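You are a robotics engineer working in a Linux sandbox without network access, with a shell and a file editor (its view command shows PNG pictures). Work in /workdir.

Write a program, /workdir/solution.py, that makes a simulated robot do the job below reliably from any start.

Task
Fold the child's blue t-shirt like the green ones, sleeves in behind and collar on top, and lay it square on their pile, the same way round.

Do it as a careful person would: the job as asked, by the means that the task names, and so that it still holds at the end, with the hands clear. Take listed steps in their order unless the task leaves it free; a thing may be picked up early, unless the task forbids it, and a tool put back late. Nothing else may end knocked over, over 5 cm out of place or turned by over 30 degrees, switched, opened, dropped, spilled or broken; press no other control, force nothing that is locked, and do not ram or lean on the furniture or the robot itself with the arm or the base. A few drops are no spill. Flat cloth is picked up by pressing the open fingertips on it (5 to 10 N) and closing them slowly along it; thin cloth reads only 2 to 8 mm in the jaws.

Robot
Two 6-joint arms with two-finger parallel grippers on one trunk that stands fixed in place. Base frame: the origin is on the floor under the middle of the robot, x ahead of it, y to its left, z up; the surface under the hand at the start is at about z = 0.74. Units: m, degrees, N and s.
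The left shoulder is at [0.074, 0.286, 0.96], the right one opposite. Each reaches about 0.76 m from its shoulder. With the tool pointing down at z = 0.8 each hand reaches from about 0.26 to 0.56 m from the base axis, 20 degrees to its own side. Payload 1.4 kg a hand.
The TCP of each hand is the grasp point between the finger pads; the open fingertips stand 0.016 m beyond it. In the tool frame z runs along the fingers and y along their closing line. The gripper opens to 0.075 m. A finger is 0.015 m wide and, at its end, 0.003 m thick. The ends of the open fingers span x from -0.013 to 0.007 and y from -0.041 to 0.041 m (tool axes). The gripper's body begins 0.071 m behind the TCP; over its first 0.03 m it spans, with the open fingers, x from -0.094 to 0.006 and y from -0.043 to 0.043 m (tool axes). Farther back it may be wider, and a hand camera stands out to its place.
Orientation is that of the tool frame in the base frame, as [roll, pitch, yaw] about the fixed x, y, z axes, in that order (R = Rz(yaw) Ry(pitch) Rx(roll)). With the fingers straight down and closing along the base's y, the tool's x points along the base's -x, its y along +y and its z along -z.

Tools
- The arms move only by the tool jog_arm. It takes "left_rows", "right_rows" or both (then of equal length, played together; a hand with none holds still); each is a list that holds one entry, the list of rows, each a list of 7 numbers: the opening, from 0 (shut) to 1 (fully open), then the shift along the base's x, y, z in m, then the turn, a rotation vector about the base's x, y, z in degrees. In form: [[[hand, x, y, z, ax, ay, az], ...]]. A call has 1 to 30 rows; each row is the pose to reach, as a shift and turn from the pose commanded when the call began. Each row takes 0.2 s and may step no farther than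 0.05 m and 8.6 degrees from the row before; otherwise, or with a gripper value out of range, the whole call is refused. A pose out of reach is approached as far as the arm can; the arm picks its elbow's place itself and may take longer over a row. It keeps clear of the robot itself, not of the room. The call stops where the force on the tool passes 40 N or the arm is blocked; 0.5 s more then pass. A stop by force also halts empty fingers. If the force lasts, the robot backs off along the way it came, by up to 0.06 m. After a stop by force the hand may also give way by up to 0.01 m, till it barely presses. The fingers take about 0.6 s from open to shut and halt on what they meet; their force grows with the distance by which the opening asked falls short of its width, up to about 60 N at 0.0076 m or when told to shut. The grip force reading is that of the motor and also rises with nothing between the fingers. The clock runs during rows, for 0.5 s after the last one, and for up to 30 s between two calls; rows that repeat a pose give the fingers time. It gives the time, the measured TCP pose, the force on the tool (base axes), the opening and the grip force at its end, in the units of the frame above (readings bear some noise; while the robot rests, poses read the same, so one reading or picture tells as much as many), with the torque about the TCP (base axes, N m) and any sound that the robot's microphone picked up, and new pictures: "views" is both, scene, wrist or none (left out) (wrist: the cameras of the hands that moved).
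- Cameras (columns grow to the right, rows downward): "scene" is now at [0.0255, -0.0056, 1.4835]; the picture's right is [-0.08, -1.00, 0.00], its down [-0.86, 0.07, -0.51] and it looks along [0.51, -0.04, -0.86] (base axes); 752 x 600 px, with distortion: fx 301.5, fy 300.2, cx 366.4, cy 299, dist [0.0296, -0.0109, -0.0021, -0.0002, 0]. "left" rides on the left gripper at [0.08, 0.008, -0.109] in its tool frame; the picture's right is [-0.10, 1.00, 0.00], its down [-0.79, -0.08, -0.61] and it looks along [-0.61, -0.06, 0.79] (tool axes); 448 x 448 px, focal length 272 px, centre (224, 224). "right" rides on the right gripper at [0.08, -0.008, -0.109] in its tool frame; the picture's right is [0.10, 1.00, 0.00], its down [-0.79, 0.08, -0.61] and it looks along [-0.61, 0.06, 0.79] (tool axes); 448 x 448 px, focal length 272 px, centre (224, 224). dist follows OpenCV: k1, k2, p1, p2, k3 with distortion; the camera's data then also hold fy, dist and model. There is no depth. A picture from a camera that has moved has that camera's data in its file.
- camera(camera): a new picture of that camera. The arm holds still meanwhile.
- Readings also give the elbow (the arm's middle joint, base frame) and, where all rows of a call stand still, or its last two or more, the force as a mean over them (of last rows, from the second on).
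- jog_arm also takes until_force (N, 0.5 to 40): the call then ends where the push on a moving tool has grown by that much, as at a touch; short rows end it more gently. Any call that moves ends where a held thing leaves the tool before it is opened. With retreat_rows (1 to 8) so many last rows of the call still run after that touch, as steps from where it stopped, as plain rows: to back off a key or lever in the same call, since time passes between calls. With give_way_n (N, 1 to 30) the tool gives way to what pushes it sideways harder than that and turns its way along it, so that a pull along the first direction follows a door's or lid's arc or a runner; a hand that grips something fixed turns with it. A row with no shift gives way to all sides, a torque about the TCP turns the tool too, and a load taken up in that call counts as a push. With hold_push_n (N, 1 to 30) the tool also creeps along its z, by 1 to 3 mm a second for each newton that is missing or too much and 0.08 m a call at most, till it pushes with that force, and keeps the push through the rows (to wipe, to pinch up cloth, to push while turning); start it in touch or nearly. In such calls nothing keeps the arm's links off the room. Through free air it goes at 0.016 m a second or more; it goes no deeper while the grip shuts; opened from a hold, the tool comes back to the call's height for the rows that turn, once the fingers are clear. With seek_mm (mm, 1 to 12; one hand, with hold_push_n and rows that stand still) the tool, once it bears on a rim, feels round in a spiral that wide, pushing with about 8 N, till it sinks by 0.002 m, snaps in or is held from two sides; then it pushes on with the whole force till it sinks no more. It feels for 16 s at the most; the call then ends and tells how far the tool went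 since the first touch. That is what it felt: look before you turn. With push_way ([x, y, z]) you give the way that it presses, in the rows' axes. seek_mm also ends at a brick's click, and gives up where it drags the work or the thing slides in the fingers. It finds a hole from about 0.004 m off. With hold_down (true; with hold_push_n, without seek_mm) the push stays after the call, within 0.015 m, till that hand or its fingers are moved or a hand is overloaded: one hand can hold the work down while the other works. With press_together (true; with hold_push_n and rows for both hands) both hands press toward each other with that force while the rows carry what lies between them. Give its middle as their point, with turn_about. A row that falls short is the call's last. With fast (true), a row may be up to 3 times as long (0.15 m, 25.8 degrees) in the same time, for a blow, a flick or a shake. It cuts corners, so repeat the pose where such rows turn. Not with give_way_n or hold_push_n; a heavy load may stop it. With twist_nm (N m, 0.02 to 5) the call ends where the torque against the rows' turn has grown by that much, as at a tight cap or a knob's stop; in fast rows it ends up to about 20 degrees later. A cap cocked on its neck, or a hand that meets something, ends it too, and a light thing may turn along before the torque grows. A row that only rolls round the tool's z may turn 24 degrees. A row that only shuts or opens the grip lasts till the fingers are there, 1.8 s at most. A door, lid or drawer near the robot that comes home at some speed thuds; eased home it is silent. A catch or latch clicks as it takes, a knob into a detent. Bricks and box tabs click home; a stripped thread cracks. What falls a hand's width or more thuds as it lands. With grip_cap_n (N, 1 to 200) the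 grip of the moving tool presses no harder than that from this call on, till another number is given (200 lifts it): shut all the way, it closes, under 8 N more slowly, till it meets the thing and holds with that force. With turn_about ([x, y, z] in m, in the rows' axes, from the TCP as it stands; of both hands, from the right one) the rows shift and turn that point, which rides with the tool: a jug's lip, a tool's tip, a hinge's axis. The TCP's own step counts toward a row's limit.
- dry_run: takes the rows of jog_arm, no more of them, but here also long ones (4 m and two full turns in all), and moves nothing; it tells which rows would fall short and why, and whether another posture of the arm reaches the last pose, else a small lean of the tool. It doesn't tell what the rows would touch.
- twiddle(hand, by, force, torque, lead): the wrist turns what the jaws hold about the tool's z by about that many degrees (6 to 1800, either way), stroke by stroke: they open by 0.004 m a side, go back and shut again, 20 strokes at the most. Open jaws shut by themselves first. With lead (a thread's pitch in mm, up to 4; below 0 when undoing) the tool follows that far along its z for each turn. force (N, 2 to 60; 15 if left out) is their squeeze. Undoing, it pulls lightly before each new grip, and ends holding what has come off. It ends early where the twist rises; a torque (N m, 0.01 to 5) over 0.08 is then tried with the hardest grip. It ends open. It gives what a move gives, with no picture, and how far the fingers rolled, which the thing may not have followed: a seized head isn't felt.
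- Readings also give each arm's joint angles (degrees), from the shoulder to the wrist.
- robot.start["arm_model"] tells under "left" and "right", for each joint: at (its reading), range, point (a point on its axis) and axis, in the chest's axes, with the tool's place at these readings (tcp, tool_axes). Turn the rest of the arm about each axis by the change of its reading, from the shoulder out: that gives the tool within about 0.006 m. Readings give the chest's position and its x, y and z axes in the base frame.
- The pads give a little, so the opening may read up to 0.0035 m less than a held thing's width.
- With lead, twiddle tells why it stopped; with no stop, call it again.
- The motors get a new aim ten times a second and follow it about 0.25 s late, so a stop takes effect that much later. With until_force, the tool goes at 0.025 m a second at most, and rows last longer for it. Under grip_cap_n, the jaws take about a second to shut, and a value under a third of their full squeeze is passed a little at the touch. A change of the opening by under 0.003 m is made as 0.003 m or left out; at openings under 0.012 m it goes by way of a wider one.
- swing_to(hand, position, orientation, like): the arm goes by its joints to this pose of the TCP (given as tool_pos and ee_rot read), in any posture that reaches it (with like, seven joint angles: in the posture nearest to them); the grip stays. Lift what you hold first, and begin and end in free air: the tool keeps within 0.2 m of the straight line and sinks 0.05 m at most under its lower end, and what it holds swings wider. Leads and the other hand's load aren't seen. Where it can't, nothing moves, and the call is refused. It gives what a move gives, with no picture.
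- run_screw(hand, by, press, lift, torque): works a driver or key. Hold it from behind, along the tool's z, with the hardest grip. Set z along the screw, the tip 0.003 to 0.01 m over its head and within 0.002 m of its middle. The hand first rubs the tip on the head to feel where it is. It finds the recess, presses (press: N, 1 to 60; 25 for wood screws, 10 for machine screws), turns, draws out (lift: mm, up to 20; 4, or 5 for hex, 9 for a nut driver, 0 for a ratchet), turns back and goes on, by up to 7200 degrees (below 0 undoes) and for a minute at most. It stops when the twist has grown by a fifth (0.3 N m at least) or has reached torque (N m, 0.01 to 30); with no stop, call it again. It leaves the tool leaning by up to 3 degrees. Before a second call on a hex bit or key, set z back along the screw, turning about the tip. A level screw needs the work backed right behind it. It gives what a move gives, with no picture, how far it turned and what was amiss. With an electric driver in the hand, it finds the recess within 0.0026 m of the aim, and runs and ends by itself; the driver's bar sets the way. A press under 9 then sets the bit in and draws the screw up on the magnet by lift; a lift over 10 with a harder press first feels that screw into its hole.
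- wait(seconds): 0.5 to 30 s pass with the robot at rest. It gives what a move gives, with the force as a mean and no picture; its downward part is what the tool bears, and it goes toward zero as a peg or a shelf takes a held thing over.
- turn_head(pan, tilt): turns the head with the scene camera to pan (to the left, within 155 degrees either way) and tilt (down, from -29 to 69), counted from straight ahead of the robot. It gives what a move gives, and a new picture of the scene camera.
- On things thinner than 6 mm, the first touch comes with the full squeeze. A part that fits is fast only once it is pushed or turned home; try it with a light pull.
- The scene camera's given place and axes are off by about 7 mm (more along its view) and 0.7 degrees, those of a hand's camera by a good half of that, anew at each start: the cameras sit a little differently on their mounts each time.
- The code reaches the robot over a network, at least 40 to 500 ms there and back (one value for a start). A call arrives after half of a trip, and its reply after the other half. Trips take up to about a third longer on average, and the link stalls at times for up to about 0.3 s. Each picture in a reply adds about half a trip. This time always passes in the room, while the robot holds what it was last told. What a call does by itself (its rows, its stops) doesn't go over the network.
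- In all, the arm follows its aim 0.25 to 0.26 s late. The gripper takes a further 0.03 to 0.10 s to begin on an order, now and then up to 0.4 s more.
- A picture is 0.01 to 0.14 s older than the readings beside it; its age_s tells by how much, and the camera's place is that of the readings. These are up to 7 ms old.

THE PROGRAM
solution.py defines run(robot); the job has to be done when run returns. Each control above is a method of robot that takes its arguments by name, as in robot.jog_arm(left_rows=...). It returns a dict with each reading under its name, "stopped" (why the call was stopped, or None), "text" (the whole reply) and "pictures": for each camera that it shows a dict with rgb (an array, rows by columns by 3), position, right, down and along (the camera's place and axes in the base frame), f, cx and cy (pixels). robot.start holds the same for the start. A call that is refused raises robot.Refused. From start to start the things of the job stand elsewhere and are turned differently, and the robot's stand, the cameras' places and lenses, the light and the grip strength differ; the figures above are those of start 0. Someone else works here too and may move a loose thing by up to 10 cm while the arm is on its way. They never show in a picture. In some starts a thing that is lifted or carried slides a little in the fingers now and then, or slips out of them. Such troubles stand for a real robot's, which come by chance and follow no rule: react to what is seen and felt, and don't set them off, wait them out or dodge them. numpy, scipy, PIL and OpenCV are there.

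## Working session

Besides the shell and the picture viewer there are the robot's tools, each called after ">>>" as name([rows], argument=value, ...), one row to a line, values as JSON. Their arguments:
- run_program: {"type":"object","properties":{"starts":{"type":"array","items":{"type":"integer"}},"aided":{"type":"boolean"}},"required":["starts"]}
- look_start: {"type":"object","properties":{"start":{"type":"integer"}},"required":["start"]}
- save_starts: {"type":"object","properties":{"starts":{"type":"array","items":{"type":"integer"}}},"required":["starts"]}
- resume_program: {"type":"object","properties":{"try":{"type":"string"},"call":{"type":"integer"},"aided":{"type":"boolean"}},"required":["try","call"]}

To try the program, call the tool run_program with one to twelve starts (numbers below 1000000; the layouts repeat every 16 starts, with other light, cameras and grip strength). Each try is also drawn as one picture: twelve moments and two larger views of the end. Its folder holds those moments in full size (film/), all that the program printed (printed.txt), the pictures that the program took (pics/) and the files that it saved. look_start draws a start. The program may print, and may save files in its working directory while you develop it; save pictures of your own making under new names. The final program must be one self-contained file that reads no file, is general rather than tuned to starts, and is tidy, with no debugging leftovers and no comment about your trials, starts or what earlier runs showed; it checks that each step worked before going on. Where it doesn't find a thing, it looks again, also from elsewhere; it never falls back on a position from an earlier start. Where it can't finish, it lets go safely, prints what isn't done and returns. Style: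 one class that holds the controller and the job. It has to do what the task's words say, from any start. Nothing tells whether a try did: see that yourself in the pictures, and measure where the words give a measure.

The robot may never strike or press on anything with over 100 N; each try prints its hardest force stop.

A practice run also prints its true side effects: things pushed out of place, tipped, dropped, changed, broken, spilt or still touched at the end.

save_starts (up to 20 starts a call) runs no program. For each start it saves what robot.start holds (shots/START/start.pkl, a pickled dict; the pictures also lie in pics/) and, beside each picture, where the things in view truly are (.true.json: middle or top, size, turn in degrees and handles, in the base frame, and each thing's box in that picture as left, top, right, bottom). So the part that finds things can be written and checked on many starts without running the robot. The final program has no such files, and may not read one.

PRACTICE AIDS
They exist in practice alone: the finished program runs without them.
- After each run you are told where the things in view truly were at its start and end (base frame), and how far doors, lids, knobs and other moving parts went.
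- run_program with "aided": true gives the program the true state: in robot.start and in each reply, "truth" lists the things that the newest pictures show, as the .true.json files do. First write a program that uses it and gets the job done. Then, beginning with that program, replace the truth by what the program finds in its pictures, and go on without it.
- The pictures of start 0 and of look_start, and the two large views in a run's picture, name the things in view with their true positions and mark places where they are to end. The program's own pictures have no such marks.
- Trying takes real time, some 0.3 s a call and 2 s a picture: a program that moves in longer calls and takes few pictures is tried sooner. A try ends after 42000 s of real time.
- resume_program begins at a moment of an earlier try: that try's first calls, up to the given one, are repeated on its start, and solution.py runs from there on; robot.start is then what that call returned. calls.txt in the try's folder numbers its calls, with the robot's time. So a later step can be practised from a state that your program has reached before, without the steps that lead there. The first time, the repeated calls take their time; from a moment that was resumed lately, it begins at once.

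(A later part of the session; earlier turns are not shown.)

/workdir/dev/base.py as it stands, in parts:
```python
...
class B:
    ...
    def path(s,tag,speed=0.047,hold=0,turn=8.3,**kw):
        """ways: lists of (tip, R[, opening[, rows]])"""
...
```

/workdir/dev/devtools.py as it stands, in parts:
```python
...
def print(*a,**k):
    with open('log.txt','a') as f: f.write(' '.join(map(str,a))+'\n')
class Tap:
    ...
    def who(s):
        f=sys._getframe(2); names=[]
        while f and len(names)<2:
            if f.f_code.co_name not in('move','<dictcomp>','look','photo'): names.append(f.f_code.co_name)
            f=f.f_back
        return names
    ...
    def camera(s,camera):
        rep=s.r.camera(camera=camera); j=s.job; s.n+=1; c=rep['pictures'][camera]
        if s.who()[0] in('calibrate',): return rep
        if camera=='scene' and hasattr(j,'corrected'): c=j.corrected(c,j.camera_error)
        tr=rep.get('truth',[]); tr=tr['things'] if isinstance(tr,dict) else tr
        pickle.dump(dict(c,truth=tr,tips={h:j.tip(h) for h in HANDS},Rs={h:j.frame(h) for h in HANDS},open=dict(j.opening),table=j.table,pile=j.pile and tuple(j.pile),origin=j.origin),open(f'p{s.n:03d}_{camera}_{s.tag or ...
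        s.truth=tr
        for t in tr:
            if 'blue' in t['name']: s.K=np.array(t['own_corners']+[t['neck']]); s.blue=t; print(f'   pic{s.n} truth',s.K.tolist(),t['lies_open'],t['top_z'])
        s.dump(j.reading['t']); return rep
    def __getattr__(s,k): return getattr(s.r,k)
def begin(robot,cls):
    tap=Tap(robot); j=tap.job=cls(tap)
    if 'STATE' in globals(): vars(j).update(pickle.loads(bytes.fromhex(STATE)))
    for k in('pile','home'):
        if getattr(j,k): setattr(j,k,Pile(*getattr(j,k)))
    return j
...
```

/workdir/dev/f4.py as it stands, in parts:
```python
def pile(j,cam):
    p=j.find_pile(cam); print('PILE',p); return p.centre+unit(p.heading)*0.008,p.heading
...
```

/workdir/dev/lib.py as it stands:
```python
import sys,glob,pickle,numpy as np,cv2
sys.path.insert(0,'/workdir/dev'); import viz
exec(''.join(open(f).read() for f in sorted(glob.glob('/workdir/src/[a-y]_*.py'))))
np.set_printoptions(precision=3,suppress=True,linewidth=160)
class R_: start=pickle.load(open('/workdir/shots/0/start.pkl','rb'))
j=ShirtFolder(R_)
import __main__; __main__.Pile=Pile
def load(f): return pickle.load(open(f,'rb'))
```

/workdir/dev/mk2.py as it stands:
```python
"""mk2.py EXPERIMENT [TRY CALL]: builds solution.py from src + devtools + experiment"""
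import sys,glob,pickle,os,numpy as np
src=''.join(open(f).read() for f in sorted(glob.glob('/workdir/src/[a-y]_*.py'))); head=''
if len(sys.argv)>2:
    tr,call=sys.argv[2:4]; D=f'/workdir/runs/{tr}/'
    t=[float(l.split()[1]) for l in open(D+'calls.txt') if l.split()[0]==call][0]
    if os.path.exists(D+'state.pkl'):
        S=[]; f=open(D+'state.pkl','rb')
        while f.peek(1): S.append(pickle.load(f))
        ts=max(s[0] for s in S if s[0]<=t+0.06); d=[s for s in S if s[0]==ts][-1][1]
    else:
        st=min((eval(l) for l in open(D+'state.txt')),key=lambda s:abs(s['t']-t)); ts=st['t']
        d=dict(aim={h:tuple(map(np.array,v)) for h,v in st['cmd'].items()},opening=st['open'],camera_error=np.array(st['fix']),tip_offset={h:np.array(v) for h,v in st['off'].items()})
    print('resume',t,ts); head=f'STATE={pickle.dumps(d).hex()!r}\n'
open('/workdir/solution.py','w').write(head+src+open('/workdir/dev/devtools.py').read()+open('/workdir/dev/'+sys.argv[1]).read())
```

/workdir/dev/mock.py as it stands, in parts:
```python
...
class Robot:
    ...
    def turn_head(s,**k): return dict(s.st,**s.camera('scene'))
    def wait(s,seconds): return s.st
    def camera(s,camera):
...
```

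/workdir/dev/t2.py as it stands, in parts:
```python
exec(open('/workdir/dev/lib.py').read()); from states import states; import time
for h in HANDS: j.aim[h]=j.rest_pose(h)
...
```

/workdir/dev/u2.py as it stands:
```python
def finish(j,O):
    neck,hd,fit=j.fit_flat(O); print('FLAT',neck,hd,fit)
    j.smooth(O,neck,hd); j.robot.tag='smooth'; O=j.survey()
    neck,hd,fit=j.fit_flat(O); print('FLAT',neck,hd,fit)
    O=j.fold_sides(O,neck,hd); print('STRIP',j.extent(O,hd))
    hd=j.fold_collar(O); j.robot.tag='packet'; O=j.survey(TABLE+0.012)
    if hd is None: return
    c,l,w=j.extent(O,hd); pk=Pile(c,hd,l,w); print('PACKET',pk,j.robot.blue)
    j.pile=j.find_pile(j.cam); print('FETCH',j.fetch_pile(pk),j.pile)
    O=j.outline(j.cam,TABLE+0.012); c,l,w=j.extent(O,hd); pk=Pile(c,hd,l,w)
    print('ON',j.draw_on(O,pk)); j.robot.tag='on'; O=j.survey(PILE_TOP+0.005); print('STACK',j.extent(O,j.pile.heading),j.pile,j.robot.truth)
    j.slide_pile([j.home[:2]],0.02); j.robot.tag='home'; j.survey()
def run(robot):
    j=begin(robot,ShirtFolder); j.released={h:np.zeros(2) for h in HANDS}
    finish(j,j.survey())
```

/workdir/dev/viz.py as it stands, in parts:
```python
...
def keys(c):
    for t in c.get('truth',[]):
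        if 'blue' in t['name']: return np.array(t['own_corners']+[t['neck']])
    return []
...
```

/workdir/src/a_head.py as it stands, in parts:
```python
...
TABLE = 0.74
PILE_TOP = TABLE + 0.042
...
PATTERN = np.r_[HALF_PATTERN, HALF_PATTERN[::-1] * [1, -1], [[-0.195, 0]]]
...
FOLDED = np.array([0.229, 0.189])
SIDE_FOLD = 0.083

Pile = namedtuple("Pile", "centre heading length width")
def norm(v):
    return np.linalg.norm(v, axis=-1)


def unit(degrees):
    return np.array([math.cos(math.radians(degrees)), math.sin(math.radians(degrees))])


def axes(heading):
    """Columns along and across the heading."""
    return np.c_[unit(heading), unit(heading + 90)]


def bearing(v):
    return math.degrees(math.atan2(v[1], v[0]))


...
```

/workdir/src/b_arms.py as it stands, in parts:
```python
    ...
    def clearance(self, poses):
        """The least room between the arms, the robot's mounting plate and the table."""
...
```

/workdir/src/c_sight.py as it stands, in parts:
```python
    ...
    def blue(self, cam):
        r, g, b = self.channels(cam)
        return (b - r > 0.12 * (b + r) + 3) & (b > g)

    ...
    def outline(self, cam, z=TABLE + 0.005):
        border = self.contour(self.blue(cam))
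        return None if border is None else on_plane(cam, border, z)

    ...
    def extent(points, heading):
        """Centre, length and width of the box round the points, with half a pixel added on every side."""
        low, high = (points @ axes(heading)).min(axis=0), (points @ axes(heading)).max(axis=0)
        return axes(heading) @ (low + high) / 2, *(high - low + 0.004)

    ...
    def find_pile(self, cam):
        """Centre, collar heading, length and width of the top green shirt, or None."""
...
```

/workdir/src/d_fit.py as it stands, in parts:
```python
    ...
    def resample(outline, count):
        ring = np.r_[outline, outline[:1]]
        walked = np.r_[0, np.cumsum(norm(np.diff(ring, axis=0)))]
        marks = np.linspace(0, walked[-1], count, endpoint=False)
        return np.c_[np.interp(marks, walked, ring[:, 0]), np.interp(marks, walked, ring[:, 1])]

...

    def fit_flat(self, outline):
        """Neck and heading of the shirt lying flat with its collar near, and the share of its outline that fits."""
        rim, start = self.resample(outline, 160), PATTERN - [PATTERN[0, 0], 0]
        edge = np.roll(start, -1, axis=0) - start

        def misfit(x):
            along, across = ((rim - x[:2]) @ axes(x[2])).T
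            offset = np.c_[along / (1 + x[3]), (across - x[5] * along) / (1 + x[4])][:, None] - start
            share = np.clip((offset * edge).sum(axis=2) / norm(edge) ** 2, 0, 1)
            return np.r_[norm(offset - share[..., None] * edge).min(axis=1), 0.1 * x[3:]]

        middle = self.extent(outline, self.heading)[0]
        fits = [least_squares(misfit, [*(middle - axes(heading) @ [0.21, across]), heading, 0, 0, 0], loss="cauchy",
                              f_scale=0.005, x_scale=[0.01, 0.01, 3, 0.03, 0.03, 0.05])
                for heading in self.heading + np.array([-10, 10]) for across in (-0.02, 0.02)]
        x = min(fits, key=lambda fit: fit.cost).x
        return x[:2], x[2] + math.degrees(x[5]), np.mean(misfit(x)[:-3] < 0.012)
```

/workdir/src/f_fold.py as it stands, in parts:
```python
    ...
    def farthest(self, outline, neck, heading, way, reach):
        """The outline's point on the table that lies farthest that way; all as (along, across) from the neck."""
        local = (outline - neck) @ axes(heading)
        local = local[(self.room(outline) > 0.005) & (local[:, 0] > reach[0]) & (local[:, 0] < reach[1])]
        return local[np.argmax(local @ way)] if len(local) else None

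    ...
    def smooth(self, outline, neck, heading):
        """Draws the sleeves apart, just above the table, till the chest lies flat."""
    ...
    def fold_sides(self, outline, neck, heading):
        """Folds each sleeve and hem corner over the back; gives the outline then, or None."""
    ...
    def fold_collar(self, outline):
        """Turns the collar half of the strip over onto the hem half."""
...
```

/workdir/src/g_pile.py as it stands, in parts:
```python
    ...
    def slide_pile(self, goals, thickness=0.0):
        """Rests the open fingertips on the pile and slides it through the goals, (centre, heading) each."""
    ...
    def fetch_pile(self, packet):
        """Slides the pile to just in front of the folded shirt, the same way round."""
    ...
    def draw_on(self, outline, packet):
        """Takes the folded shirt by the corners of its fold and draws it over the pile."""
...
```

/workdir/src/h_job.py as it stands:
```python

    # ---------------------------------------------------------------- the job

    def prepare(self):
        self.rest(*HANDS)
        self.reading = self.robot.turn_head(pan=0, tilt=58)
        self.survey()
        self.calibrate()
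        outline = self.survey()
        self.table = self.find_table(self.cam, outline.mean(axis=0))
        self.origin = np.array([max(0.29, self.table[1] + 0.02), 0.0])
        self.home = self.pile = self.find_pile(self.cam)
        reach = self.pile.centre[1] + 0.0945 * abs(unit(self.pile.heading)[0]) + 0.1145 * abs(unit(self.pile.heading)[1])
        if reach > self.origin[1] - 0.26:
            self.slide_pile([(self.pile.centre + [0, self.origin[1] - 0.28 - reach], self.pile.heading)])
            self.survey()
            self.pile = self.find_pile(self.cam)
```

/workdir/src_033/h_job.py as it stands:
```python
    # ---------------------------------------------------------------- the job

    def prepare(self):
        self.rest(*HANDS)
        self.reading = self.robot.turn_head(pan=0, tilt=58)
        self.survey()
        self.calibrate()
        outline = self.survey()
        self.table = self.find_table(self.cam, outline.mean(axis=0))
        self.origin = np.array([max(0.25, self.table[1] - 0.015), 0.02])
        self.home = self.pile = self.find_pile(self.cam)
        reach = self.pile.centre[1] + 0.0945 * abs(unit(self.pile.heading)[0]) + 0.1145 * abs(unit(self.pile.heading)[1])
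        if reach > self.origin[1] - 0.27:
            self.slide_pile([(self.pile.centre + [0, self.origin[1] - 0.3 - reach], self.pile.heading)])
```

```bash
cd /workdir && python - <<'E'
s=open('src/d_fit.py').read()
a=s.index('    def fit_flat')
s=s[:a]+'''    def fit_flat(self, outline):
        """Neck and heading of the shirt lying flat with its collar near, and the share of its outline that fits."""
        start = PATTERN - [PATTERN[0, 0], 0]
        edge = np.roll(start, -1, axis=0) - start

        def misfit(x, points):
            along, across = ((points - x[:2]) @ axes(x[2])).T
            offset = np.c_[along / (1 + x[3]), (across - x[5] * along) / (1 + x[4])][:, None] - start
            share = np.clip((offset * edge).sum(axis=2) / norm(edge) ** 2, 0, 1)
            return np.r_[norm(offset - share[..., None] * edge).min(axis=1), 0.1 * x[3:]]

        def fit(points, centre, heading):
            return min((least_squares(misfit, [*(centre + across * unit(heading + 90)), heading + twist, 0, 0, 0],
                                      loss="cauchy", f_scale=0.005, x_scale=[0.01, 0.01, 3, 0.03, 0.03, 0.05],
                                      args=[points]) for twist in (-10, 10) for across in (-0.02, 0.02)),
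                       key=lambda result: result.cost).x

        rim = self.resample(outline, 400)
        whole = fit(rim[::2], self.extent(outline, self.heading)[0] - 0.21 * unit(self.heading), self.heading)
        neck = fit(rim[np.argsort(norm(rim - whole[:2]))[:44]], whole[:2], whole[2])[:2]
        waist = whole[:2] + axes(whole[2]) @ [0.33, 0.33 * whole[5]]
        return neck, bearing(waist - neck), np.mean(misfit(whole, rim)[:-3] < 0.012)
'''
open('src/d_fit.py','w').write(s)
exec(open('/workdir/dev/lib.py').read())
ims=[]
for f in ['runs/033_start18/p019_scene_laid4.pkl','runs/033_start20/p020_scene_laid4.pkl','runs/019_start7/p06_scene_laid.pkl','runs/022_start7/p01_scene_flat.pkl']:
    c=load(f); r=j.fit_flat(j.outline(c)); K=viz.keys(c); print(r,K[4],round(bearing((K[0]+K[1])[:2]/2-K[4][:2]),1))
E
tail -n 2 runs/033_start20/calls.txt; tail -n 2 runs/033_start18/calls.txt
python - <<'E'
s=open('/workdir/dev/mock.py').read()
s=s.replace("    def wait(s,seconds)","    def dry_run(s,**k): return {'text':'every row is in reach'}\n    def wait(s,seconds)")
open('/workdir/dev/mock.py','w').write(s)
s=open('/workdir/dev/devtools.py').read()
s=s.replace("    def __getattr__(s,k)","""    def dry_run(s,**k):
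        try: rep=s.r.dry_run(**k)
        except s.Refused as e: print('     dry refused',e); raise
        if 'every row' not in rep['text']: print('     dry',rep['text'][:130])
        return rep
    def __getattr__(s,k)""").replace("('move','<dictcomp>','look','photo')","('move','carry','survey','<dictcomp>','look','photo')")
s=s.replace("if s.who()[0] in('calibrate',): return rep","if s.who()[0] in('calibrate',): return rep\n        if s.who()[0]=='has_moved' and not j.__dict__.get('keep'): return rep")
open('/workdir/dev/devtools.py','w').write(s)
E
cat > dev/chk4.py <<'E'
"""chk4.py START PIC...: mock run; survey pictures are played in order"""
import sys,pickle,glob; sys.path.insert(0,'/workdir/dev'); import mock,numpy as np
from scipy.spatial.transform import Rotation as Rot
pics=[pickle.load(open(glob.glob(f)[0],'rb')) for f in sys.argv[2:]]; m=mock.load(); k=[-1]
r=mock.Robot(int(sys.argv[1]),lambda s,c:pics[min(max(k[0],0),len(pics)-1)])
S=m.ShirtFolder; S.has_moved=lambda s,c:False; S.corrected=staticmethod(lambda c,e:c); sv=S.survey; mv=S.move
def survey(s,*a): k[0]+=1; return sv(s,*a)
def move(s,ways,step=0.047):
    rows=s.rows(ways,step); c=min(s.clearance(r) for r in rows)
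    if c<0: print('CLEARANCE',sys._getframe(1).f_code.co_name,sys._getframe(2).f_code.co_name,round(c,3),[(h,v[0].round(2)) for h,v in min(rows,key=s.clearance).items()])
    return mv(s,ways,step)
S.survey=survey; S.move=move
if hasattr(m,'STATE'):
    d=pickle.loads(bytes.fromhex(m.STATE))
    for h in ('left','right'):
        p,R=d['aim'][h]; r.st[h+'_tool_pos']=list(p-R@m.FINGERTIP-d['tip_offset'][h]); r.st[h+'_ee_rot']=list(Rot.from_matrix(R).as_euler('xyz',degrees=True))
    r.start=r.st
try: m.run(r)
finally: print(''.join(l[:130].rstrip()+'\n' for l in open('log.txt') if 'truth' not in l and 'rest<' not in l),'ok',r.st['t'])
E
python dev/mk2.py u2.py 033_start20 58 && python dev/chk4.py 4 'runs/033_start20/p020*' 'runs/022*/p01*' 'runs/022*/p02*' 'runs/022*/p03*' 'runs/022*/p04*' 'runs/022*/p05*' 'runs/031*/p01*' 'runs/031*/p02*' 'runs/031*/p06*' 
```

```text
(array([0.318, 0.045]), -4.216504156341569, np.float64(0.9)) [0.327 0.04  0.743] -5.7
(array([0.288, 0.03 ]), -0.4773165731469223, np.float64(0.9275)) [0.298 0.025 0.742] 0.6
(array([0.305, 0.104]), -9.53316497860615, np.float64(0.7475)) [0.313 0.105 0.743] -10.3
(array([0.294, 0.073]), -5.351272144382301, np.float64(0.9175)) [0.303 0.072 0.742] -6.4
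57 137.1 s jog_arm
58 137.2 s camera
53 146.9 s jog_arm
54 147.2 s camera
resume 137.2 137.1
CLEARANCE pinch fold_over -0.002 [('right', array([ 0.66, -0.1 ,  0.72]))]
FLAT [0.288 0.03 ] -0.4773165731469223 0.9275
pinch<smooth t=3.3 w=0 |l [0.37  0.205 0.76 ] e[0 0 0] F[1 0 0] w37.5 |r [ 0.383 -0.2    0.76 ] e[0 0 0] F[ 0 -1 -1] w37.5
pinch<smooth t=6.2 w=0 |l [0.36  0.208 0.736] e[0 0 0] F[1 0 0] w4.0 |r [ 0.373 -0.203  0.736] e[0 0 0] F[ 0 -1 -1] w4.0
smooth<finish t=7.1 w=0 |l [0.37  0.2   0.758] e[0 0 0] F[1 0 0] w4.0 |r [ 0.382 -0.195  0.758] e[0 0 0] F[ 0 -1 -1] w4.0
tighten<smooth t=8.0 w=0 |l [0.37  0.209 0.758] e[0 0 0] F[1 0 0] w4.0 |r [ 0.383 -0.204  0.758] e[0 0 0] F[ 0 -1 -1] w4.0
tighten<smooth t=8.9 w=0 |l [0.369 0.218 0.758] e[0 0 0] F[1 0 0] w4.0 |r [ 0.383 -0.213  0.758] e[0 0 0] F[ 0 -1 -1] w4.0
tighten<smooth t=9.8 w=0 |l [0.369 0.227 0.758] e[0 0 0] F[1 0 0] w4.0 |r [ 0.383 -0.222  0.758] e[0 0 0] F[ 0 -1 -1] w4.0
smooth<finish t=10.7 w=0 |l [0.369 0.227 0.752] e[0 0 0] F[1 0 0] w4.0 |r [ 0.383 -0.222  0.752] e[0 0 0] F[ 0 -1 -1] w4.0
let_go<smooth t=14.6 w=0 |l [0.2  0.55 0.98] e[0 0 0] F[1 0 0] w22.5 |r [ 0.2  -0.55  0.98] e[0 0 0] F[ 0 -1 -1] w22.5
FLAT [0.294 0.073] -5.351272144382301 0.9175
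pinch<fold_over t=17.9 w=0 |l [0.403 0.284 0.76 ] e[0 0 0] F[1 0 0] w37.5
pinch<fold_over t=20.8 w=0 |l [0.392 0.284 0.735] e[0 0 0] F[1 0 0] w4.0
fold_over<fold_sides t=23.9 w=0 |l [0.378 0.011 0.758] e[0 0 0] F[1 0 0] w4.0
let_go<fold_over t=28.8 w=0 |l [0.2  0.55 0.98] e[0 0 0] F[1 0 0] w16.5
pinch<fold_over t=32.9 w=1 |l [0.657 0.179 0.76 ] e[0 0 0] F[1 0 0] w37.5
pinch<fold_over t=35.8 w=1 |l [0.642 0.183 0.728] e[0 0 0] F[1 0 0] w4.0
fold_over<fold_sides t=37.9 w=1 |l [0.646 0.063 0.754] e[0 0 0] F[1 0 0] w4.0
let_go<fold_over t=43.2 w=1 |l [0.2  0.55 0.98] e[0 0 0] F[1 0 0] w16.5
pinch<fold_over t=46.5 w=1 |r [ 0.387 -0.155  0.76 ] e[0 0 0] F[ 0 -1 -1] w37.5
pinch<fold_over t=49.4 w=1 |r [ 0.377 -0.159  0.735] e[0 0 0] F[ 0 -1 -1] w4.0
fold_over<fold_sides t=52.5 w=1 |r [0.412 0.115 0.758] e[0 0 0] F[ 0 -1 -1] w4.0
let_go<fold_over t=57.8 w=1 |r [ 0.2  -0.55  0.98] e[0 0 0] F[ 0 -1 -1] w16.5
pinch<fold_over t=62.1 w=1 |r [ 0.677 -0.098  0.76 ] e[0 0 0] F[ 0 -1 -1] w37.5
pinch<fold_over t=65.0 w=1 |r [ 0.661 -0.103  0.726] e[0 0 0] F[ 0 -1 -1] w4.0
fold_over<fold_sides t=67.1 w=1 |r [0.687 0.013 0.754] e[0 0 0] F[ 0 -1 -1] w4.0
let_go<fold_over t=72.8 w=1 |r [ 0.2  -0.55  0.98] e[0 0 0] F[ 0 -1 -1] w16.5
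STRIP (array([0.505, 0.051]), np.float64(0.43722696424600094), np.float64(0.21924770998697354))
pinch<fold_collar t=78.7 w=1 |l [0.337 0.151 0.76 ] e[0 0 0] F[1 0 0] w41.2 |r [ 0.335 -0.015  0.76 ] e[0 0 0] F[ 0 -1 -1] w41.2
pinch<fold_collar t=81.6 w=1 |l [0.329 0.156 0.738] e[0 0 0] F[1 0 0] w4.0 |r [ 0.328 -0.023  0.736] e[0 0 0] F[ 0 -1 -1] w4.0
fold_collar<finish t=83.5 w=1 |l [0.451 0.14  0.89 ] e[0 0 0] F[1 0 0] w4.0 |r [ 0.439 -0.03   0.89 ] e[0 0 0] F[ 0 -1 -1] w4.0
fold_collar<finish t=86.2 w=1 |l [0.678 0.125 0.775] e[0 0 0] F[1 0 0] w4.0 |r [ 0.667 -0.045  0.775] e[0 0 0] F[ 0 -1 -1] w4.0
let_go<fold_collar t=91.9 w=1 |l [0.2  0.55 0.98] e[0 0 0] F[1 0 0] w22.5 |r [ 0.2  -0.55  0.98] e[0 0 0] F[ 0 -1 -1] w22.5
PACKET Pile(centre=array([0.6  , 0.039]), heading=np.float64(-3.897948854718095), length=np.float64(0.2397246082832788), width=np.
slide_pile<fetch_pile t=95.8 w=1 |r [ 0.477 -0.347  0.802] e[0 0 0] F[ 0 -1 -1] w75.0
slide_pile<fetch_pile t=102.1 w=1 |r [0.347 0.072 0.77 ] e[0 0 0] F[ 0 -1 -1] w75.0
FETCH True Pile(centre=array([0.345, 0.057]), heading=np.float64(-4.903965494782028), length=np.float64(0.22352406441051675), widt
pinch<draw_on t=111.5 w=1 |l [0.523 0.14  0.76 ] e[0 0 0] F[1 0 0] w52.5 |r [ 0.496 -0.034  0.76 ] e[0 0 0] F[ 0 -1 -1] w52.5
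pinch<draw_on t=114.4 w=1 |l [0.512 0.143 0.734] e[0 0 0] F[1 0 0] w4.0 |r [ 0.486 -0.041  0.733] e[0 0 0] F[ 0 -1 -1] w4.0
draw_on<finish t=118.3 w=1 |l [0.274 0.159 0.794] e[0 0 0] F[1 0 0] w4.0 |r [ 0.259 -0.018  0.794] e[0 0 0] F[ 0 -1 -1] w4.0
let_go<draw_on t=124.2 w=1 |l [0.2  0.55 0.98] e[0 0 0] F[1 0 0] w33.8 |r [ 0.2  -0.55  0.98] e[0 0 0] F[ 0 -1 -1] w33.8
ON True
STACK (array([0.328, 0.059]), np.float64(0.22970609352981824), np.float64(0.23265311213231274)) Pile(centre=array([0.345, 0.057]),
slide_pile<finish t=128.3 w=1 |r [0.345 0.057 0.822] e[0 0 0] F[ 0 -1 -1] w75.0
slide_pile<finish t=133.8 w=1 |r [ 0.49  -0.313  0.774] e[0 0 0] F[ 0 -1 -1] w75.0
 ok 137.10000000000005
```

```bash
cd /workdir && cat >> src/h_job.py <<'E'

    def spread(self):
        """Hangs and lays the shirt till it lies flat, back up and collar near; gives outline, neck and heading."""
        state = None
        for _ in range(TURNS):
            if (outline := self.survey()) is None:
                return None
            if state == "laid" and (flat := self.fit_flat(outline))[2] > 0.7:
                self.smooth(outline, *flat[:2])
                if (outline := self.survey()) is None:
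                    return None
                if (flat := self.fit_flat(outline))[2] > 0.8:
                    return outline, *flat[:2]
            state = self.turn_over(outline, state == "turned")
        return None
E
sed -i 's/^SIDE_FOLD = 0.083/SIDE_FOLD = 0.083\nTURNS = 7/' src/a_head.py
cat > dev/u3.py <<'E'
import traceback
class J(ShirtFolder):
    cuff=False; folding=False; steep=False
    def plan_hold(j,a,b):
        r=super().plan_hold(a,b); print('   plan',a[0],b[0],bool(r),[int(np.argmin(norm(j.robot.K[:,:2]-c[0]))) for c in (a,b)],[round(float(norm(j.robot.K[:,:2]-c[0]).min()),3) for c in (a,b)]); return r
    def turn_over(j,*a):
        r=super().turn_over(*a); print('ITER',r); return r
    def fit_flat(j,O):
        r=super().fit_flat(O); print('FLAT',r); return r
    def sleeve_end(j,O,neck,hd,side):
        p=super().sleeve_end(O,neck,hd,side)
        if j.cuff and j.folding and p is not None and side*p[1]>0.205:
            b=j.farthest(O,neck,hd,[0.9,side],(0.03,0.2)); p=(p+b-[0.005,0.008*side])/2
        return p
    def facing(j,middle,z,heading,gap,inward,lean=28):
        if j.steep and sys._getframe(1).f_code.co_name in('fold_collar','<listcomp>'):
            middle=middle-unit(heading)*{0.04:0.01,0.1:0.04,0.15:0.04}.get(round(z-TABLE,3),0)
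        return super().facing(middle,z,heading,gap,inward,lean)
def finish(j,O,neck,hd):
    j.folding=True; O=j.fold_sides(O,neck,hd); print('STRIP',j.extent(O,hd))
    hd=j.fold_collar(O); j.robot.tag='packet'; O=j.survey(TABLE+0.012)
    if hd is None: return
    c,l,w=j.extent(O,hd); pk=Pile(c,hd,l,w); print('PACKET',pk,j.robot.blue)
    j.pile=j.find_pile(j.cam); print('FETCH',j.fetch_pile(pk),j.pile)
    O=j.outline(j.cam,TABLE+0.012); c,l,w=j.extent(O,hd); pk=Pile(c,hd,l,w)
    print('ON',j.draw_on(O,pk)); j.robot.tag='on'; O=j.survey(PILE_TOP+0.005); print('STACK',j.extent(O,j.pile.heading),j.pile,j.robot.truth)
    j.slide_pile([j.home[:2]],0.02); j.robot.tag='home'; j.survey()
def run(robot):
    j=begin(robot,J)
    try:
        j.prepare(); print('table',j.table,'pile',j.pile,'cal',j.camera_error*1000,j.tip_offset)
        x=j.robot.blue['centre'][0]; k=int(np.argmin(np.abs(np.array([0.461,0.554,0.488,0.497,0.445,0.513,0.454,0.527,0.433,0.436])-x))) 
        j.cuff=bool(k%2); j.steep=k in(0,1,4,5,9); print('VARIANT cuff',j.cuff,'steep',j.steep)
        if r:=j.spread(): finish(j,*r)
    except Exception: print(traceback.format_exc())
E
python dev/mk2.py u3.py && python - <<'E'
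s=open('/workdir/dev/chk4.py').read()
s=s.replace("S.survey=survey;","S.tighten=lambda s,*a:0.28; pr=[True,False]; S.shows_print=lambda s,c:pr.pop(0) if pr else False; S.survey=survey;")
open('/workdir/dev/chk4.py','w').write(s)
E
python dev/chk4.py 4 'runs/033_start20/p001*' 'runs/033_start20/p008*' 'runs/033_start20/p010*' 'runs/033_start20/p010*' 'runs/033_start20/p014*' 'runs/033_start20/p017*' 'runs/033_start20/p020*' 'runs/022*/p01*' 'runs/022*/p02*' 'runs/022*/p03*' 'runs/022*/p04*' 'runs/022*/p05*' 'runs/031*/p01*' 'runs/031*/p02*' 'runs/031*/p06*' | grep -v "^pinch\|calib"
```

```text
CLEARANCE pinch hang -0.002 [('left', array([ 0.6 , -0.03,  0.72])), ('right', array([ 0.34, -0.06,  0.73]))]
CLEARANCE pinch fold_over -0.002 [('right', array([ 0.66, -0.1 ,  0.72]))]
slide_pile<prepare t=28.6 w=0 |r [ 0.484 -0.299  0.802] e[0 0 0] F[ 0 -1 -1] w75.0
slide_pile<prepare t=31.1 w=0 |r [ 0.484 -0.397  0.77 ] e[0 0 0] F[ 0 -1 -1] w75.0
table (np.float64(0.0), np.float64(0.2855347360771474)) pile Pile(centre=array([ 0.483, -0.369]), heading=np.float64(-4.5745468660
VARIANT cuff True steep False
   plan [0.406 0.198] [0.615 0.037] True [2, 3] [0.044, 0.032]
hang<turn_over t=45.9 w=2 |l [0.386 0.121 1.19 ] e[0 0 0] F[1 0 0] w4.0 |r [ 0.386 -0.121  1.19 ] e[0 0 0] F[ 0 -1 -1] w4.0
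lay_away<turn_over t=51.6 w=2 |l [0.706 0.14  0.758] e[0 0 0] F[1 0 0] w4.0 |r [ 0.706 -0.14   0.758] e[0 0 0] F[ 0 -1 -1] w4.0
let_go<lay_away t=56.5 w=2 |l [0.2  0.55 0.98] e[0 0 0] F[1 0 0] w16.5 |r [ 0.2  -0.55  0.98] e[0 0 0] F[ 0 -1 -1] w16.5
ITER None
   plan [0.377 0.189] [ 0.367 -0.114] True [1, 0] [0.009, 0.002]
hang<turn_over t=70.2 w=3 |l [0.386 0.143 1.19 ] e[0 0 0] F[1 0 0] w4.0 |r [ 0.386 -0.143  1.19 ] e[0 0 0] F[ 0 -1 -1] w4.0
lay_turned<turn_over t=75.3 w=3 |l [0.35  0.056 0.762] e[0 0 0] F[1 0 0] w4.0 |r [ 0.621 -0.016  0.762] e[0 0 0] F[ 0 -1 -1] w4.0
let_go<lay_turned t=81.4 w=3 |r [ 0.2  -0.55  0.98] e[0 0 0] F[ 0 -1 -1] w16.5
lay_turned<turn_over t=82.7 w=3 |l [ 0.357 -0.064  0.762] e[0 0 0] F[1 0 0] w4.0
let_go<lay_turned t=87.8 w=3 |l [0.2  0.55 0.98] e[0 0 0] F[1 0 0] w16.5
ITER turned
   plan [ 0.625 -0.043] [ 0.34  -0.063] True [1, 0] [0.005, 0.016]
hang<turn_over t=99.9 w=3 |l [0.386 0.134 1.19 ] e[0 0 0] F[1 0 0] w4.0 |r [ 0.386 -0.134  1.19 ] e[0 0 0] F[ 0 -1 -1] w4.0
lay_away<turn_over t=105.4 w=3 |l [0.706 0.14  0.758] e[0 0 0] F[1 0 0] w4.0 |r [ 0.706 -0.14   0.758] e[0 0 0] F[ 0 -1 -1] w4.0
let_go<lay_away t=110.3 w=4 |l [0.2  0.55 0.98] e[0 0 0] F[1 0 0] w16.5 |r [ 0.2  -0.55  0.98] e[0 0 0] F[ 0 -1 -1] w16.5
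ITER laid
FLAT (array([0.288, 0.03 ]), -0.4773165731469223, np.float64(0.9275))
smooth<spread t=117.4 w=4 |l [0.37  0.2   0.758] e[0 0 0] F[1 0 0] w4.0 |r [ 0.382 -0.195  0.758] e[0 0 0] F[ 0 -1 -1] w4.0
smooth<spread t=118.5 w=4 |l [0.372 0.142 0.752] e[0 0 0] F[1 0 0] w4.0 |r [ 0.381 -0.137  0.752] e[0 0 0] F[ 0 -1 -1] w4.0
let_go<smooth t=122.6 w=4 |l [0.2  0.55 0.98] e[0 0 0] F[1 0 0] w22.5 |r [ 0.2  -0.55  0.98] e[0 0 0] F[ 0 -1 -1] w22.5
FLAT (array([0.294, 0.073]), -5.351272144382301, np.float64(0.9175))
fold_over<fold_sides t=131.9 w=4 |l [0.413 0.027 0.758] e[0 0 0] F[1 0 0] w4.0
let_go<fold_over t=136.8 w=4 |l [0.2  0.55 0.98] e[0 0 0] F[1 0 0] w16.5
fold_over<fold_sides t=145.9 w=4 |l [0.646 0.063 0.754] e[0 0 0] F[1 0 0] w4.0
let_go<fold_over t=151.2 w=4 |l [0.2  0.55 0.98] e[0 0 0] F[1 0 0] w16.5
fold_over<fold_sides t=160.7 w=4 |r [0.436 0.099 0.758] e[0 0 0] F[ 0 -1 -1] w4.0
let_go<fold_over t=166.0 w=4 |r [ 0.2  -0.55  0.98] e[0 0 0] F[ 0 -1 -1] w16.5
fold_over<fold_sides t=175.3 w=4 |r [0.687 0.013 0.754] e[0 0 0] F[ 0 -1 -1] w4.0
let_go<fold_over t=181.0 w=4 |r [ 0.2  -0.55  0.98] e[0 0 0] F[ 0 -1 -1] w16.5
STRIP (array([0.505, 0.051]), np.float64(0.43722696424600094), np.float64(0.21924770998697354))
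fold_collar<finish t=191.7 w=4 |l [0.451 0.14  0.89 ] e[0 0 0] F[1 0 0] w4.0 |r [ 0.439 -0.03   0.89 ] e[0 0 0] F[ 0 -1 -1] w4.0
fold_collar<finish t=194.4 w=4 |l [0.678 0.125 0.775] e[0 0 0] F[1 0 0] w4.0 |r [ 0.667 -0.045  0.775] e[0 0 0] F[ 0 -1 -1] w4.0
let_go<fold_collar t=200.1 w=4 |l [0.2  0.55 0.98] e[0 0 0] F[1 0 0] w22.5 |r [ 0.2  -0.55  0.98] e[0 0 0] F[ 0 -1 -1] w22.5
PACKET Pile(centre=array([0.6  , 0.039]), heading=np.float64(-3.897948854718095), length=np.float64(0.2397246082832788), width=np.
slide_pile<fetch_pile t=204.0 w=4 |r [ 0.477 -0.347  0.802] e[0 0 0] F[ 0 -1 -1] w75.0
slide_pile<fetch_pile t=210.3 w=4 |r [0.347 0.072 0.77 ] e[0 0 0] F[ 0 -1 -1] w75.0
FETCH True Pile(centre=array([0.345, 0.057]), heading=np.float64(-4.903965494782028), length=np.float64(0.22352406441051675), widt
draw_on<finish t=226.5 w=4 |l [0.274 0.159 0.794] e[0 0 0] F[1 0 0] w4.0 |r [ 0.259 -0.018  0.794] e[0 0 0] F[ 0 -1 -1] w4.0
let_go<draw_on t=232.4 w=4 |l [0.2  0.55 0.98] e[0 0 0] F[1 0 0] w33.8 |r [ 0.2  -0.55  0.98] e[0 0 0] F[ 0 -1 -1] w33.8
ON True
STACK (array([0.328, 0.059]), np.float64(0.22970609352981824), np.float64(0.23265311213231274)) Pile(centre=array([0.345, 0.057]),
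slide_pile<finish t=236.5 w=4 |r [0.345 0.057 0.822] e[0 0 0] F[ 0 -1 -1] w75.0
slide_pile<finish t=242.0 w=4 |r [ 0.49  -0.313  0.774] e[0 0 0] F[ 0 -1 -1] w75.0
 ok 245.30000000000004
```

>>> run_program(starts=[32,34,35,38,39,40,41,43,44,45,46,47], aided=true)

```text
start 32: the program ran to its end; ended at 247 s after 107 calls; force stops 0; side effects: none; picture: runs/034_start32/film.png
truly, at the start (base frame, m): blue t-shirt middle [0.461, -0.023, 0.766], its own corners (two of the hem, then the upper outer ends) [[0.478, -0.031, 0.741], [0.449, 0.029, 0.741], [0.431, 0.067, 0.745], [0.52, -0.102, 0.741]], the middle of its top edge [0.471, 0.092, 0.741], 24% lying open; folded green t-shirt middle [0.497, -0.509, 0.771], turned -76.0 degrees; folded green t-shirt middle [0.496, -0.5, 0.75], turned -78.0 degrees
truly, at the end (base frame, m): blue t-shirt middle [0.48, -0.488, 0.795], its own corners (two of the hem, then the upper outer ends) [[0.541, -0.439, 0.802], [0.611, -0.538, 0.789], [0.46, -0.529, 0.789], [0.498, -0.552, 0.795]], the middle of its top edge [0.577, -0.469, 0.788], 26% lying open; folded green t-shirt middle [0.48, -0.488, 0.771], turned -77.0 degrees; folded green t-shirt middle [0.482, -0.479, 0.75], turned -80.0 degrees

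start 34: the program ran to its end; ended at 228 s after 102 calls; force stops 0; side effects: none; picture: runs/034_start34/film.png
truly, at the start (base frame, m): blue t-shirt middle [0.554, -0.13, 0.766], its own corners (two of the hem, then the upper outer ends) [[0.568, -0.143, 0.741], [0.559, -0.077, 0.741], [0.553, -0.035, 0.745], [0.586, -0.224, 0.741]], the middle of its top edge [0.599, -0.024, 0.741], 24% lying open; folded green t-shirt middle [0.497, -0.482, 0.771], turned -81.0 degrees; folded green t-shirt middle [0.497, -0.474, 0.75], turned -84.0 degrees
truly, at the end (base frame, m): blue t-shirt middle [0.516, 0.0, 0.75], its own corners (two of the hem, then the upper outer ends) [[0.696, 0.025, 0.764], [0.692, -0.011, 0.758], [0.429, 0.028, 0.778], [0.414, -0.061, 0.751]], the middle of its top edge [0.32, -0.023, 0.742], 44% lying open; folded green t-shirt middle [0.497, -0.482, 0.771], turned -81.0 degrees; folded green t-shirt middle [0.497, -0.474, 0.75], turned -84.0 degrees

start 35: the program ran to its end; ended at 310 s after 125 calls; force stops 0; side effects: none; picture: runs/034_start35/film.png
truly, at the start (base frame, m): blue t-shirt middle [0.488, 0.094, 0.766], its own corners (two of the hem, then the upper outer ends) [[0.507, 0.095, 0.741], [0.452, 0.134, 0.741], [0.418, 0.158, 0.745], [0.579, 0.054, 0.741]], the middle of its top edge [0.441, 0.199, 0.741], 24% lying open; folded green t-shirt middle [0.537, -0.32, 0.771], turned -96.0 degrees; folded green t-shirt middle [0.536, -0.322, 0.75], turned -98.0 degrees
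truly, at the end (base frame, m): blue t-shirt middle [0.523, -0.297, 0.794], its own corners (two of the hem, then the upper outer ends) [[0.623, -0.188, 0.752], [0.62, -0.388, 0.778], [0.5, -0.264, 0.789], [0.543, -0.282, 0.791]], the middle of its top edge [0.617, -0.311, 0.792], 29% lying open

start 38: the program ran to its end; ended at 213 s after 115 calls; force stops 0; side effects: none; picture: runs/034_start38/film.png
truly, at the start (base frame, m): blue t-shirt middle [0.497, -0.086, 0.766], its own corners (two of the hem, then the upper outer ends) [[0.516, -0.085, 0.741], [0.461, -0.046, 0.741], [0.427, -0.022, 0.745], [0.588, -0.126, 0.741]], the middle of its top edge [0.45, 0.019, 0.741], 24% lying open; folded green t-shirt middle [0.505, -0.413, 0.771], turned -108.0 degrees; folded green t-shirt middle [0.503, -0.409, 0.75], turned -110.0 degrees
truly, at the end (base frame, m): blue t-shirt middle [0.629, 0.056, 0.751], its own corners (two of the hem, then the upper outer ends) [[0.73, -0.145, 0.747], [0.628, -0.002, 0.741], [0.739, 0.222, 0.761], [0.422, -0.014, 0.751]], the middle of its top edge [0.555, 0.205, 0.742], 61% lying open; folded green t-shirt middle [0.504, -0.414, 0.771], turned -108.0 degrees; folded green t-shirt middle [0.503, -0.409, 0.75], turned -110.0 degrees

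start 39: the program ran to its end; ended at 263 s after 110 calls; force stops 0; side effects: none; picture: runs/034_start39/film.png
truly, at the start (base frame, m): blue t-shirt middle [0.445, -0.035, 0.766], its own corners (two of the hem, then the upper outer ends) [[0.462, -0.044, 0.741], [0.435, 0.018, 0.741], [0.417, 0.056, 0.745], [0.503, -0.116, 0.741]], the middle of its top edge [0.458, 0.079, 0.741], 24% lying open; folded green t-shirt middle [0.48, -0.357, 0.771], turned -86.0 degrees; folded green t-shirt middle [0.481, -0.352, 0.75], turned -89.0 degrees
truly, at the end (base frame, m): blue t-shirt middle [0.45, -0.344, 0.795], its own corners (two of the hem, then the upper outer ends) [[0.551, -0.238, 0.803], [0.53, -0.329, 0.79], [0.423, -0.382, 0.798], [0.451, -0.407, 0.809]], the middle of its top edge [0.549, -0.349, 0.793], 26% lying open; folded green t-shirt middle [0.446, -0.334, 0.771], turned -87.0 degrees; folded green t-shirt middle [0.448, -0.329, 0.75], turned -91.0 degrees

start 40: the program ran to its end; ended at 269 s after 119 calls; force stops 0; side effects: none; picture: runs/034_start40/film.png
truly, at the start (base frame, m): blue t-shirt middle [0.513, -0.131, 0.766], its own corners (two of the hem, then the upper outer ends) [[0.531, -0.136, 0.741], [0.491, -0.083, 0.741], [0.465, -0.049, 0.745], [0.588, -0.196, 0.741]], the middle of its top edge [0.499, -0.017, 0.741], 24% lying open; folded green t-shirt middle [0.503, -0.494, 0.771], turned -92.0 degrees; folded green t-shirt middle [0.501, -0.493, 0.75], turned -94.0 degrees
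truly, at the end (base frame, m): blue t-shirt middle [0.478, 0.018, 0.75], its own corners (two of the hem, then the upper outer ends) [[0.663, 0.022, 0.752], [0.663, 0.003, 0.768], [0.417, 0.046, 0.783], [0.41, 0.032, 0.751]], the middle of its top edge [0.286, 0.026, 0.742], 43% lying open; folded green t-shirt middle [0.503, -0.494, 0.771], turned -92.0 degrees; folded green t-shirt middle [0.501, -0.493, 0.75], turned -94.0 degrees

start 41: the program ran to its end; ended at 345 s after 146 calls; force stops 0; side effects: none; picture: runs/034_start41/film.png
truly, at the start (base frame, m): blue t-shirt middle [0.454, -0.022, 0.766], its own corners (two of the hem, then the upper outer ends) [[0.472, -0.027, 0.741], [0.432, 0.027, 0.741], [0.407, 0.06, 0.745], [0.527, -0.089, 0.741]], the middle of its top edge [0.442, 0.092, 0.741], 24% lying open; folded green t-shirt middle [0.462, -0.37, 0.771], turned -86.0 degrees; folded green t-shirt middle [0.462, -0.365, 0.75], turned -89.0 degrees
truly, at the end (base frame, m): blue t-shirt middle [0.43, -0.331, 0.794], its own corners (two of the hem, then the upper outer ends) [[0.531, -0.241, 0.787], [0.562, -0.387, 0.788], [0.392, -0.364, 0.787], [0.432, -0.386, 0.795]], the middle of its top edge [0.527, -0.322, 0.787], 29% lying open; folded green t-shirt middle [0.434, -0.331, 0.771], turned -87.0 degrees; folded green t-shirt middle [0.434, -0.327, 0.75], turned -90.0 degrees

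start 43: the program ran to its end; ended at 219 s after 96 calls; force stops 0; side effects: none; picture: runs/034_start43/film.png
truly, at the start (base frame, m): blue t-shirt middle [0.527, -0.16, 0.766], its own corners (two of the hem, then the upper outer ends) [[0.546, -0.164, 0.741], [0.504, -0.112, 0.741], [0.478, -0.079, 0.745], [0.603, -0.224, 0.741]], the middle of its top edge [0.511, -0.046, 0.741], 24% lying open; folded green t-shirt middle [0.421, -0.469, 0.771], turned -88.0 degrees; folded green t-shirt middle [0.419, -0.465, 0.75], turned -90.0 degrees
truly, at the end (base frame, m): blue t-shirt middle [0.485, 0.029, 0.751], its own corners (two of the hem, then the upper outer ends) [[0.675, 0.018, 0.754], [0.665, 0.011, 0.769], [0.394, 0.1, 0.768], [0.382, 0.063, 0.757]], the middle of its top edge [0.298, 0.046, 0.75], 41% lying open; folded green t-shirt middle [0.421, -0.469, 0.771], turned -88.0 degrees; folded green t-shirt middle [0.419, -0.465, 0.75], turned -90.0 degrees

start 44: the program ran to its end; ended at 185 s after 87 calls; force stops 0; side effects: none; picture: runs/034_start44/film.png
truly, at the start (base frame, m): blue t-shirt middle [0.433, -0.046, 0.766], its own corners (two of the hem, then the upper outer ends) [[0.452, -0.049, 0.741], [0.407, 0.0, 0.741], [0.378, 0.031, 0.745], [0.513, -0.105, 0.741]], the middle of its top edge [0.409, 0.066, 0.741], 24% lying open; folded green t-shirt middle [0.536, -0.441, 0.771], turned -117.0 degrees; folded green t-shirt middle [0.534, -0.432, 0.75], turned -120.0 degrees
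truly, at the end (base frame, m): blue t-shirt middle [0.5, 0.03, 0.749], its own corners (two of the hem, then the upper outer ends) [[0.722, 0.103, 0.749], [0.681, 0.007, 0.761], [0.41, 0.114, 0.764], [0.474, 0.02, 0.761]], the middle of its top edge [0.301, 0.05, 0.742], 46% lying open; folded green t-shirt middle [0.536, -0.441, 0.771], turned -117.0 degrees; folded green t-shirt middle [0.534, -0.432, 0.75], turned -120.0 degrees

start 45: the program ran to its end; ended at 250 s after 108 calls; force stops 0; side effects: guest pile was pushed out of place; picture: runs/034_start45/film.png
truly, at the start (base frame, m): blue t-shirt middle [0.436, 0.221, 0.766], its own corners (two of the hem, then the upper outer ends) [[0.451, 0.21, 0.741], [0.434, 0.275, 0.741], [0.423, 0.316, 0.745], [0.478, 0.132, 0.741]], the middle of its top edge [0.468, 0.332, 0.741], 24% lying open; folded green t-shirt middle [0.538, -0.224, 0.771], turned -66.0 degrees; folded green t-shirt middle [0.535, -0.222, 0.75], turned -69.0 degrees
truly, at the end (base frame, m): blue t-shirt middle [0.487, 0.026, 0.749], its own corners (two of the hem, then the upper outer ends) [[0.687, 0.17, 0.742], [0.697, -0.056, 0.749], [0.388, 0.088, 0.763], [0.411, 0.014, 0.757]], the middle of its top edge [0.291, 0.045, 0.748], 51% lying open; folded green t-shirt middle [0.54, -0.424, 0.771], turned -66.0 degrees; folded green t-shirt middle [0.537, -0.423, 0.75], turned -68.0 degrees

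start 46: the program ran to its end; ended at 220 s after 97 calls; force stops 0; side effects: guest pile was pushed out of place; picture: runs/034_start46/film.png
truly, at the start (base frame, m): blue t-shirt middle [0.441, -0.004, 0.766], its own corners (two of the hem, then the upper outer ends) [[0.458, -0.014, 0.741], [0.434, 0.049, 0.741], [0.419, 0.088, 0.745], [0.494, -0.088, 0.741]], the middle of its top edge [0.461, 0.109, 0.741], 24% lying open; folded green t-shirt middle [0.424, -0.464, 0.771], turned -77.0 degrees; folded green t-shirt middle [0.423, -0.455, 0.75], turned -80.0 degrees
truly, at the end (base frame, m): blue t-shirt middle [0.384, -0.428, 0.793], its own corners (two of the hem, then the upper outer ends) [[0.473, -0.338, 0.772], [0.506, -0.469, 0.79], [0.351, -0.382, 0.802], [0.404, -0.469, 0.794]], the middle of its top edge [0.493, -0.424, 0.789], 26% lying open; folded green t-shirt middle [0.379, -0.449, 0.771], turned -71.0 degrees; folded green t-shirt middle [0.365, -0.422, 0.75], turned -88.0 degrees

start 47: the program ran to its end; ended at 258 s after 105 calls; force stops 0; side effects: none; picture: runs/034_start47/film.png
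truly, at the start (base frame, m): blue t-shirt middle [0.456, -0.132, 0.766], its own corners (two of the hem, then the upper outer ends) [[0.472, -0.143, 0.741], [0.45, -0.079, 0.741], [0.437, -0.039, 0.745], [0.505, -0.218, 0.741]], the middle of its top edge [0.48, -0.02, 0.741], 24% lying open; folded green t-shirt middle [0.498, -0.471, 0.771], turned -72.0 degrees; folded green t-shirt middle [0.496, -0.465, 0.75], turned -74.0 degrees
truly, at the end (base frame, m): blue t-shirt middle [0.482, -0.465, 0.795], its own corners (two of the hem, then the upper outer ends) [[0.56, -0.346, 0.788], [0.559, -0.461, 0.802], [0.45, -0.481, 0.787], [0.507, -0.523, 0.801]], the middle of its top edge [0.585, -0.445, 0.788], 27% lying open; folded green t-shirt middle [0.493, -0.459, 0.771], turned -73.0 degrees; folded green t-shirt middle [0.492, -0.453, 0.75], turned -75.0 degrees
```

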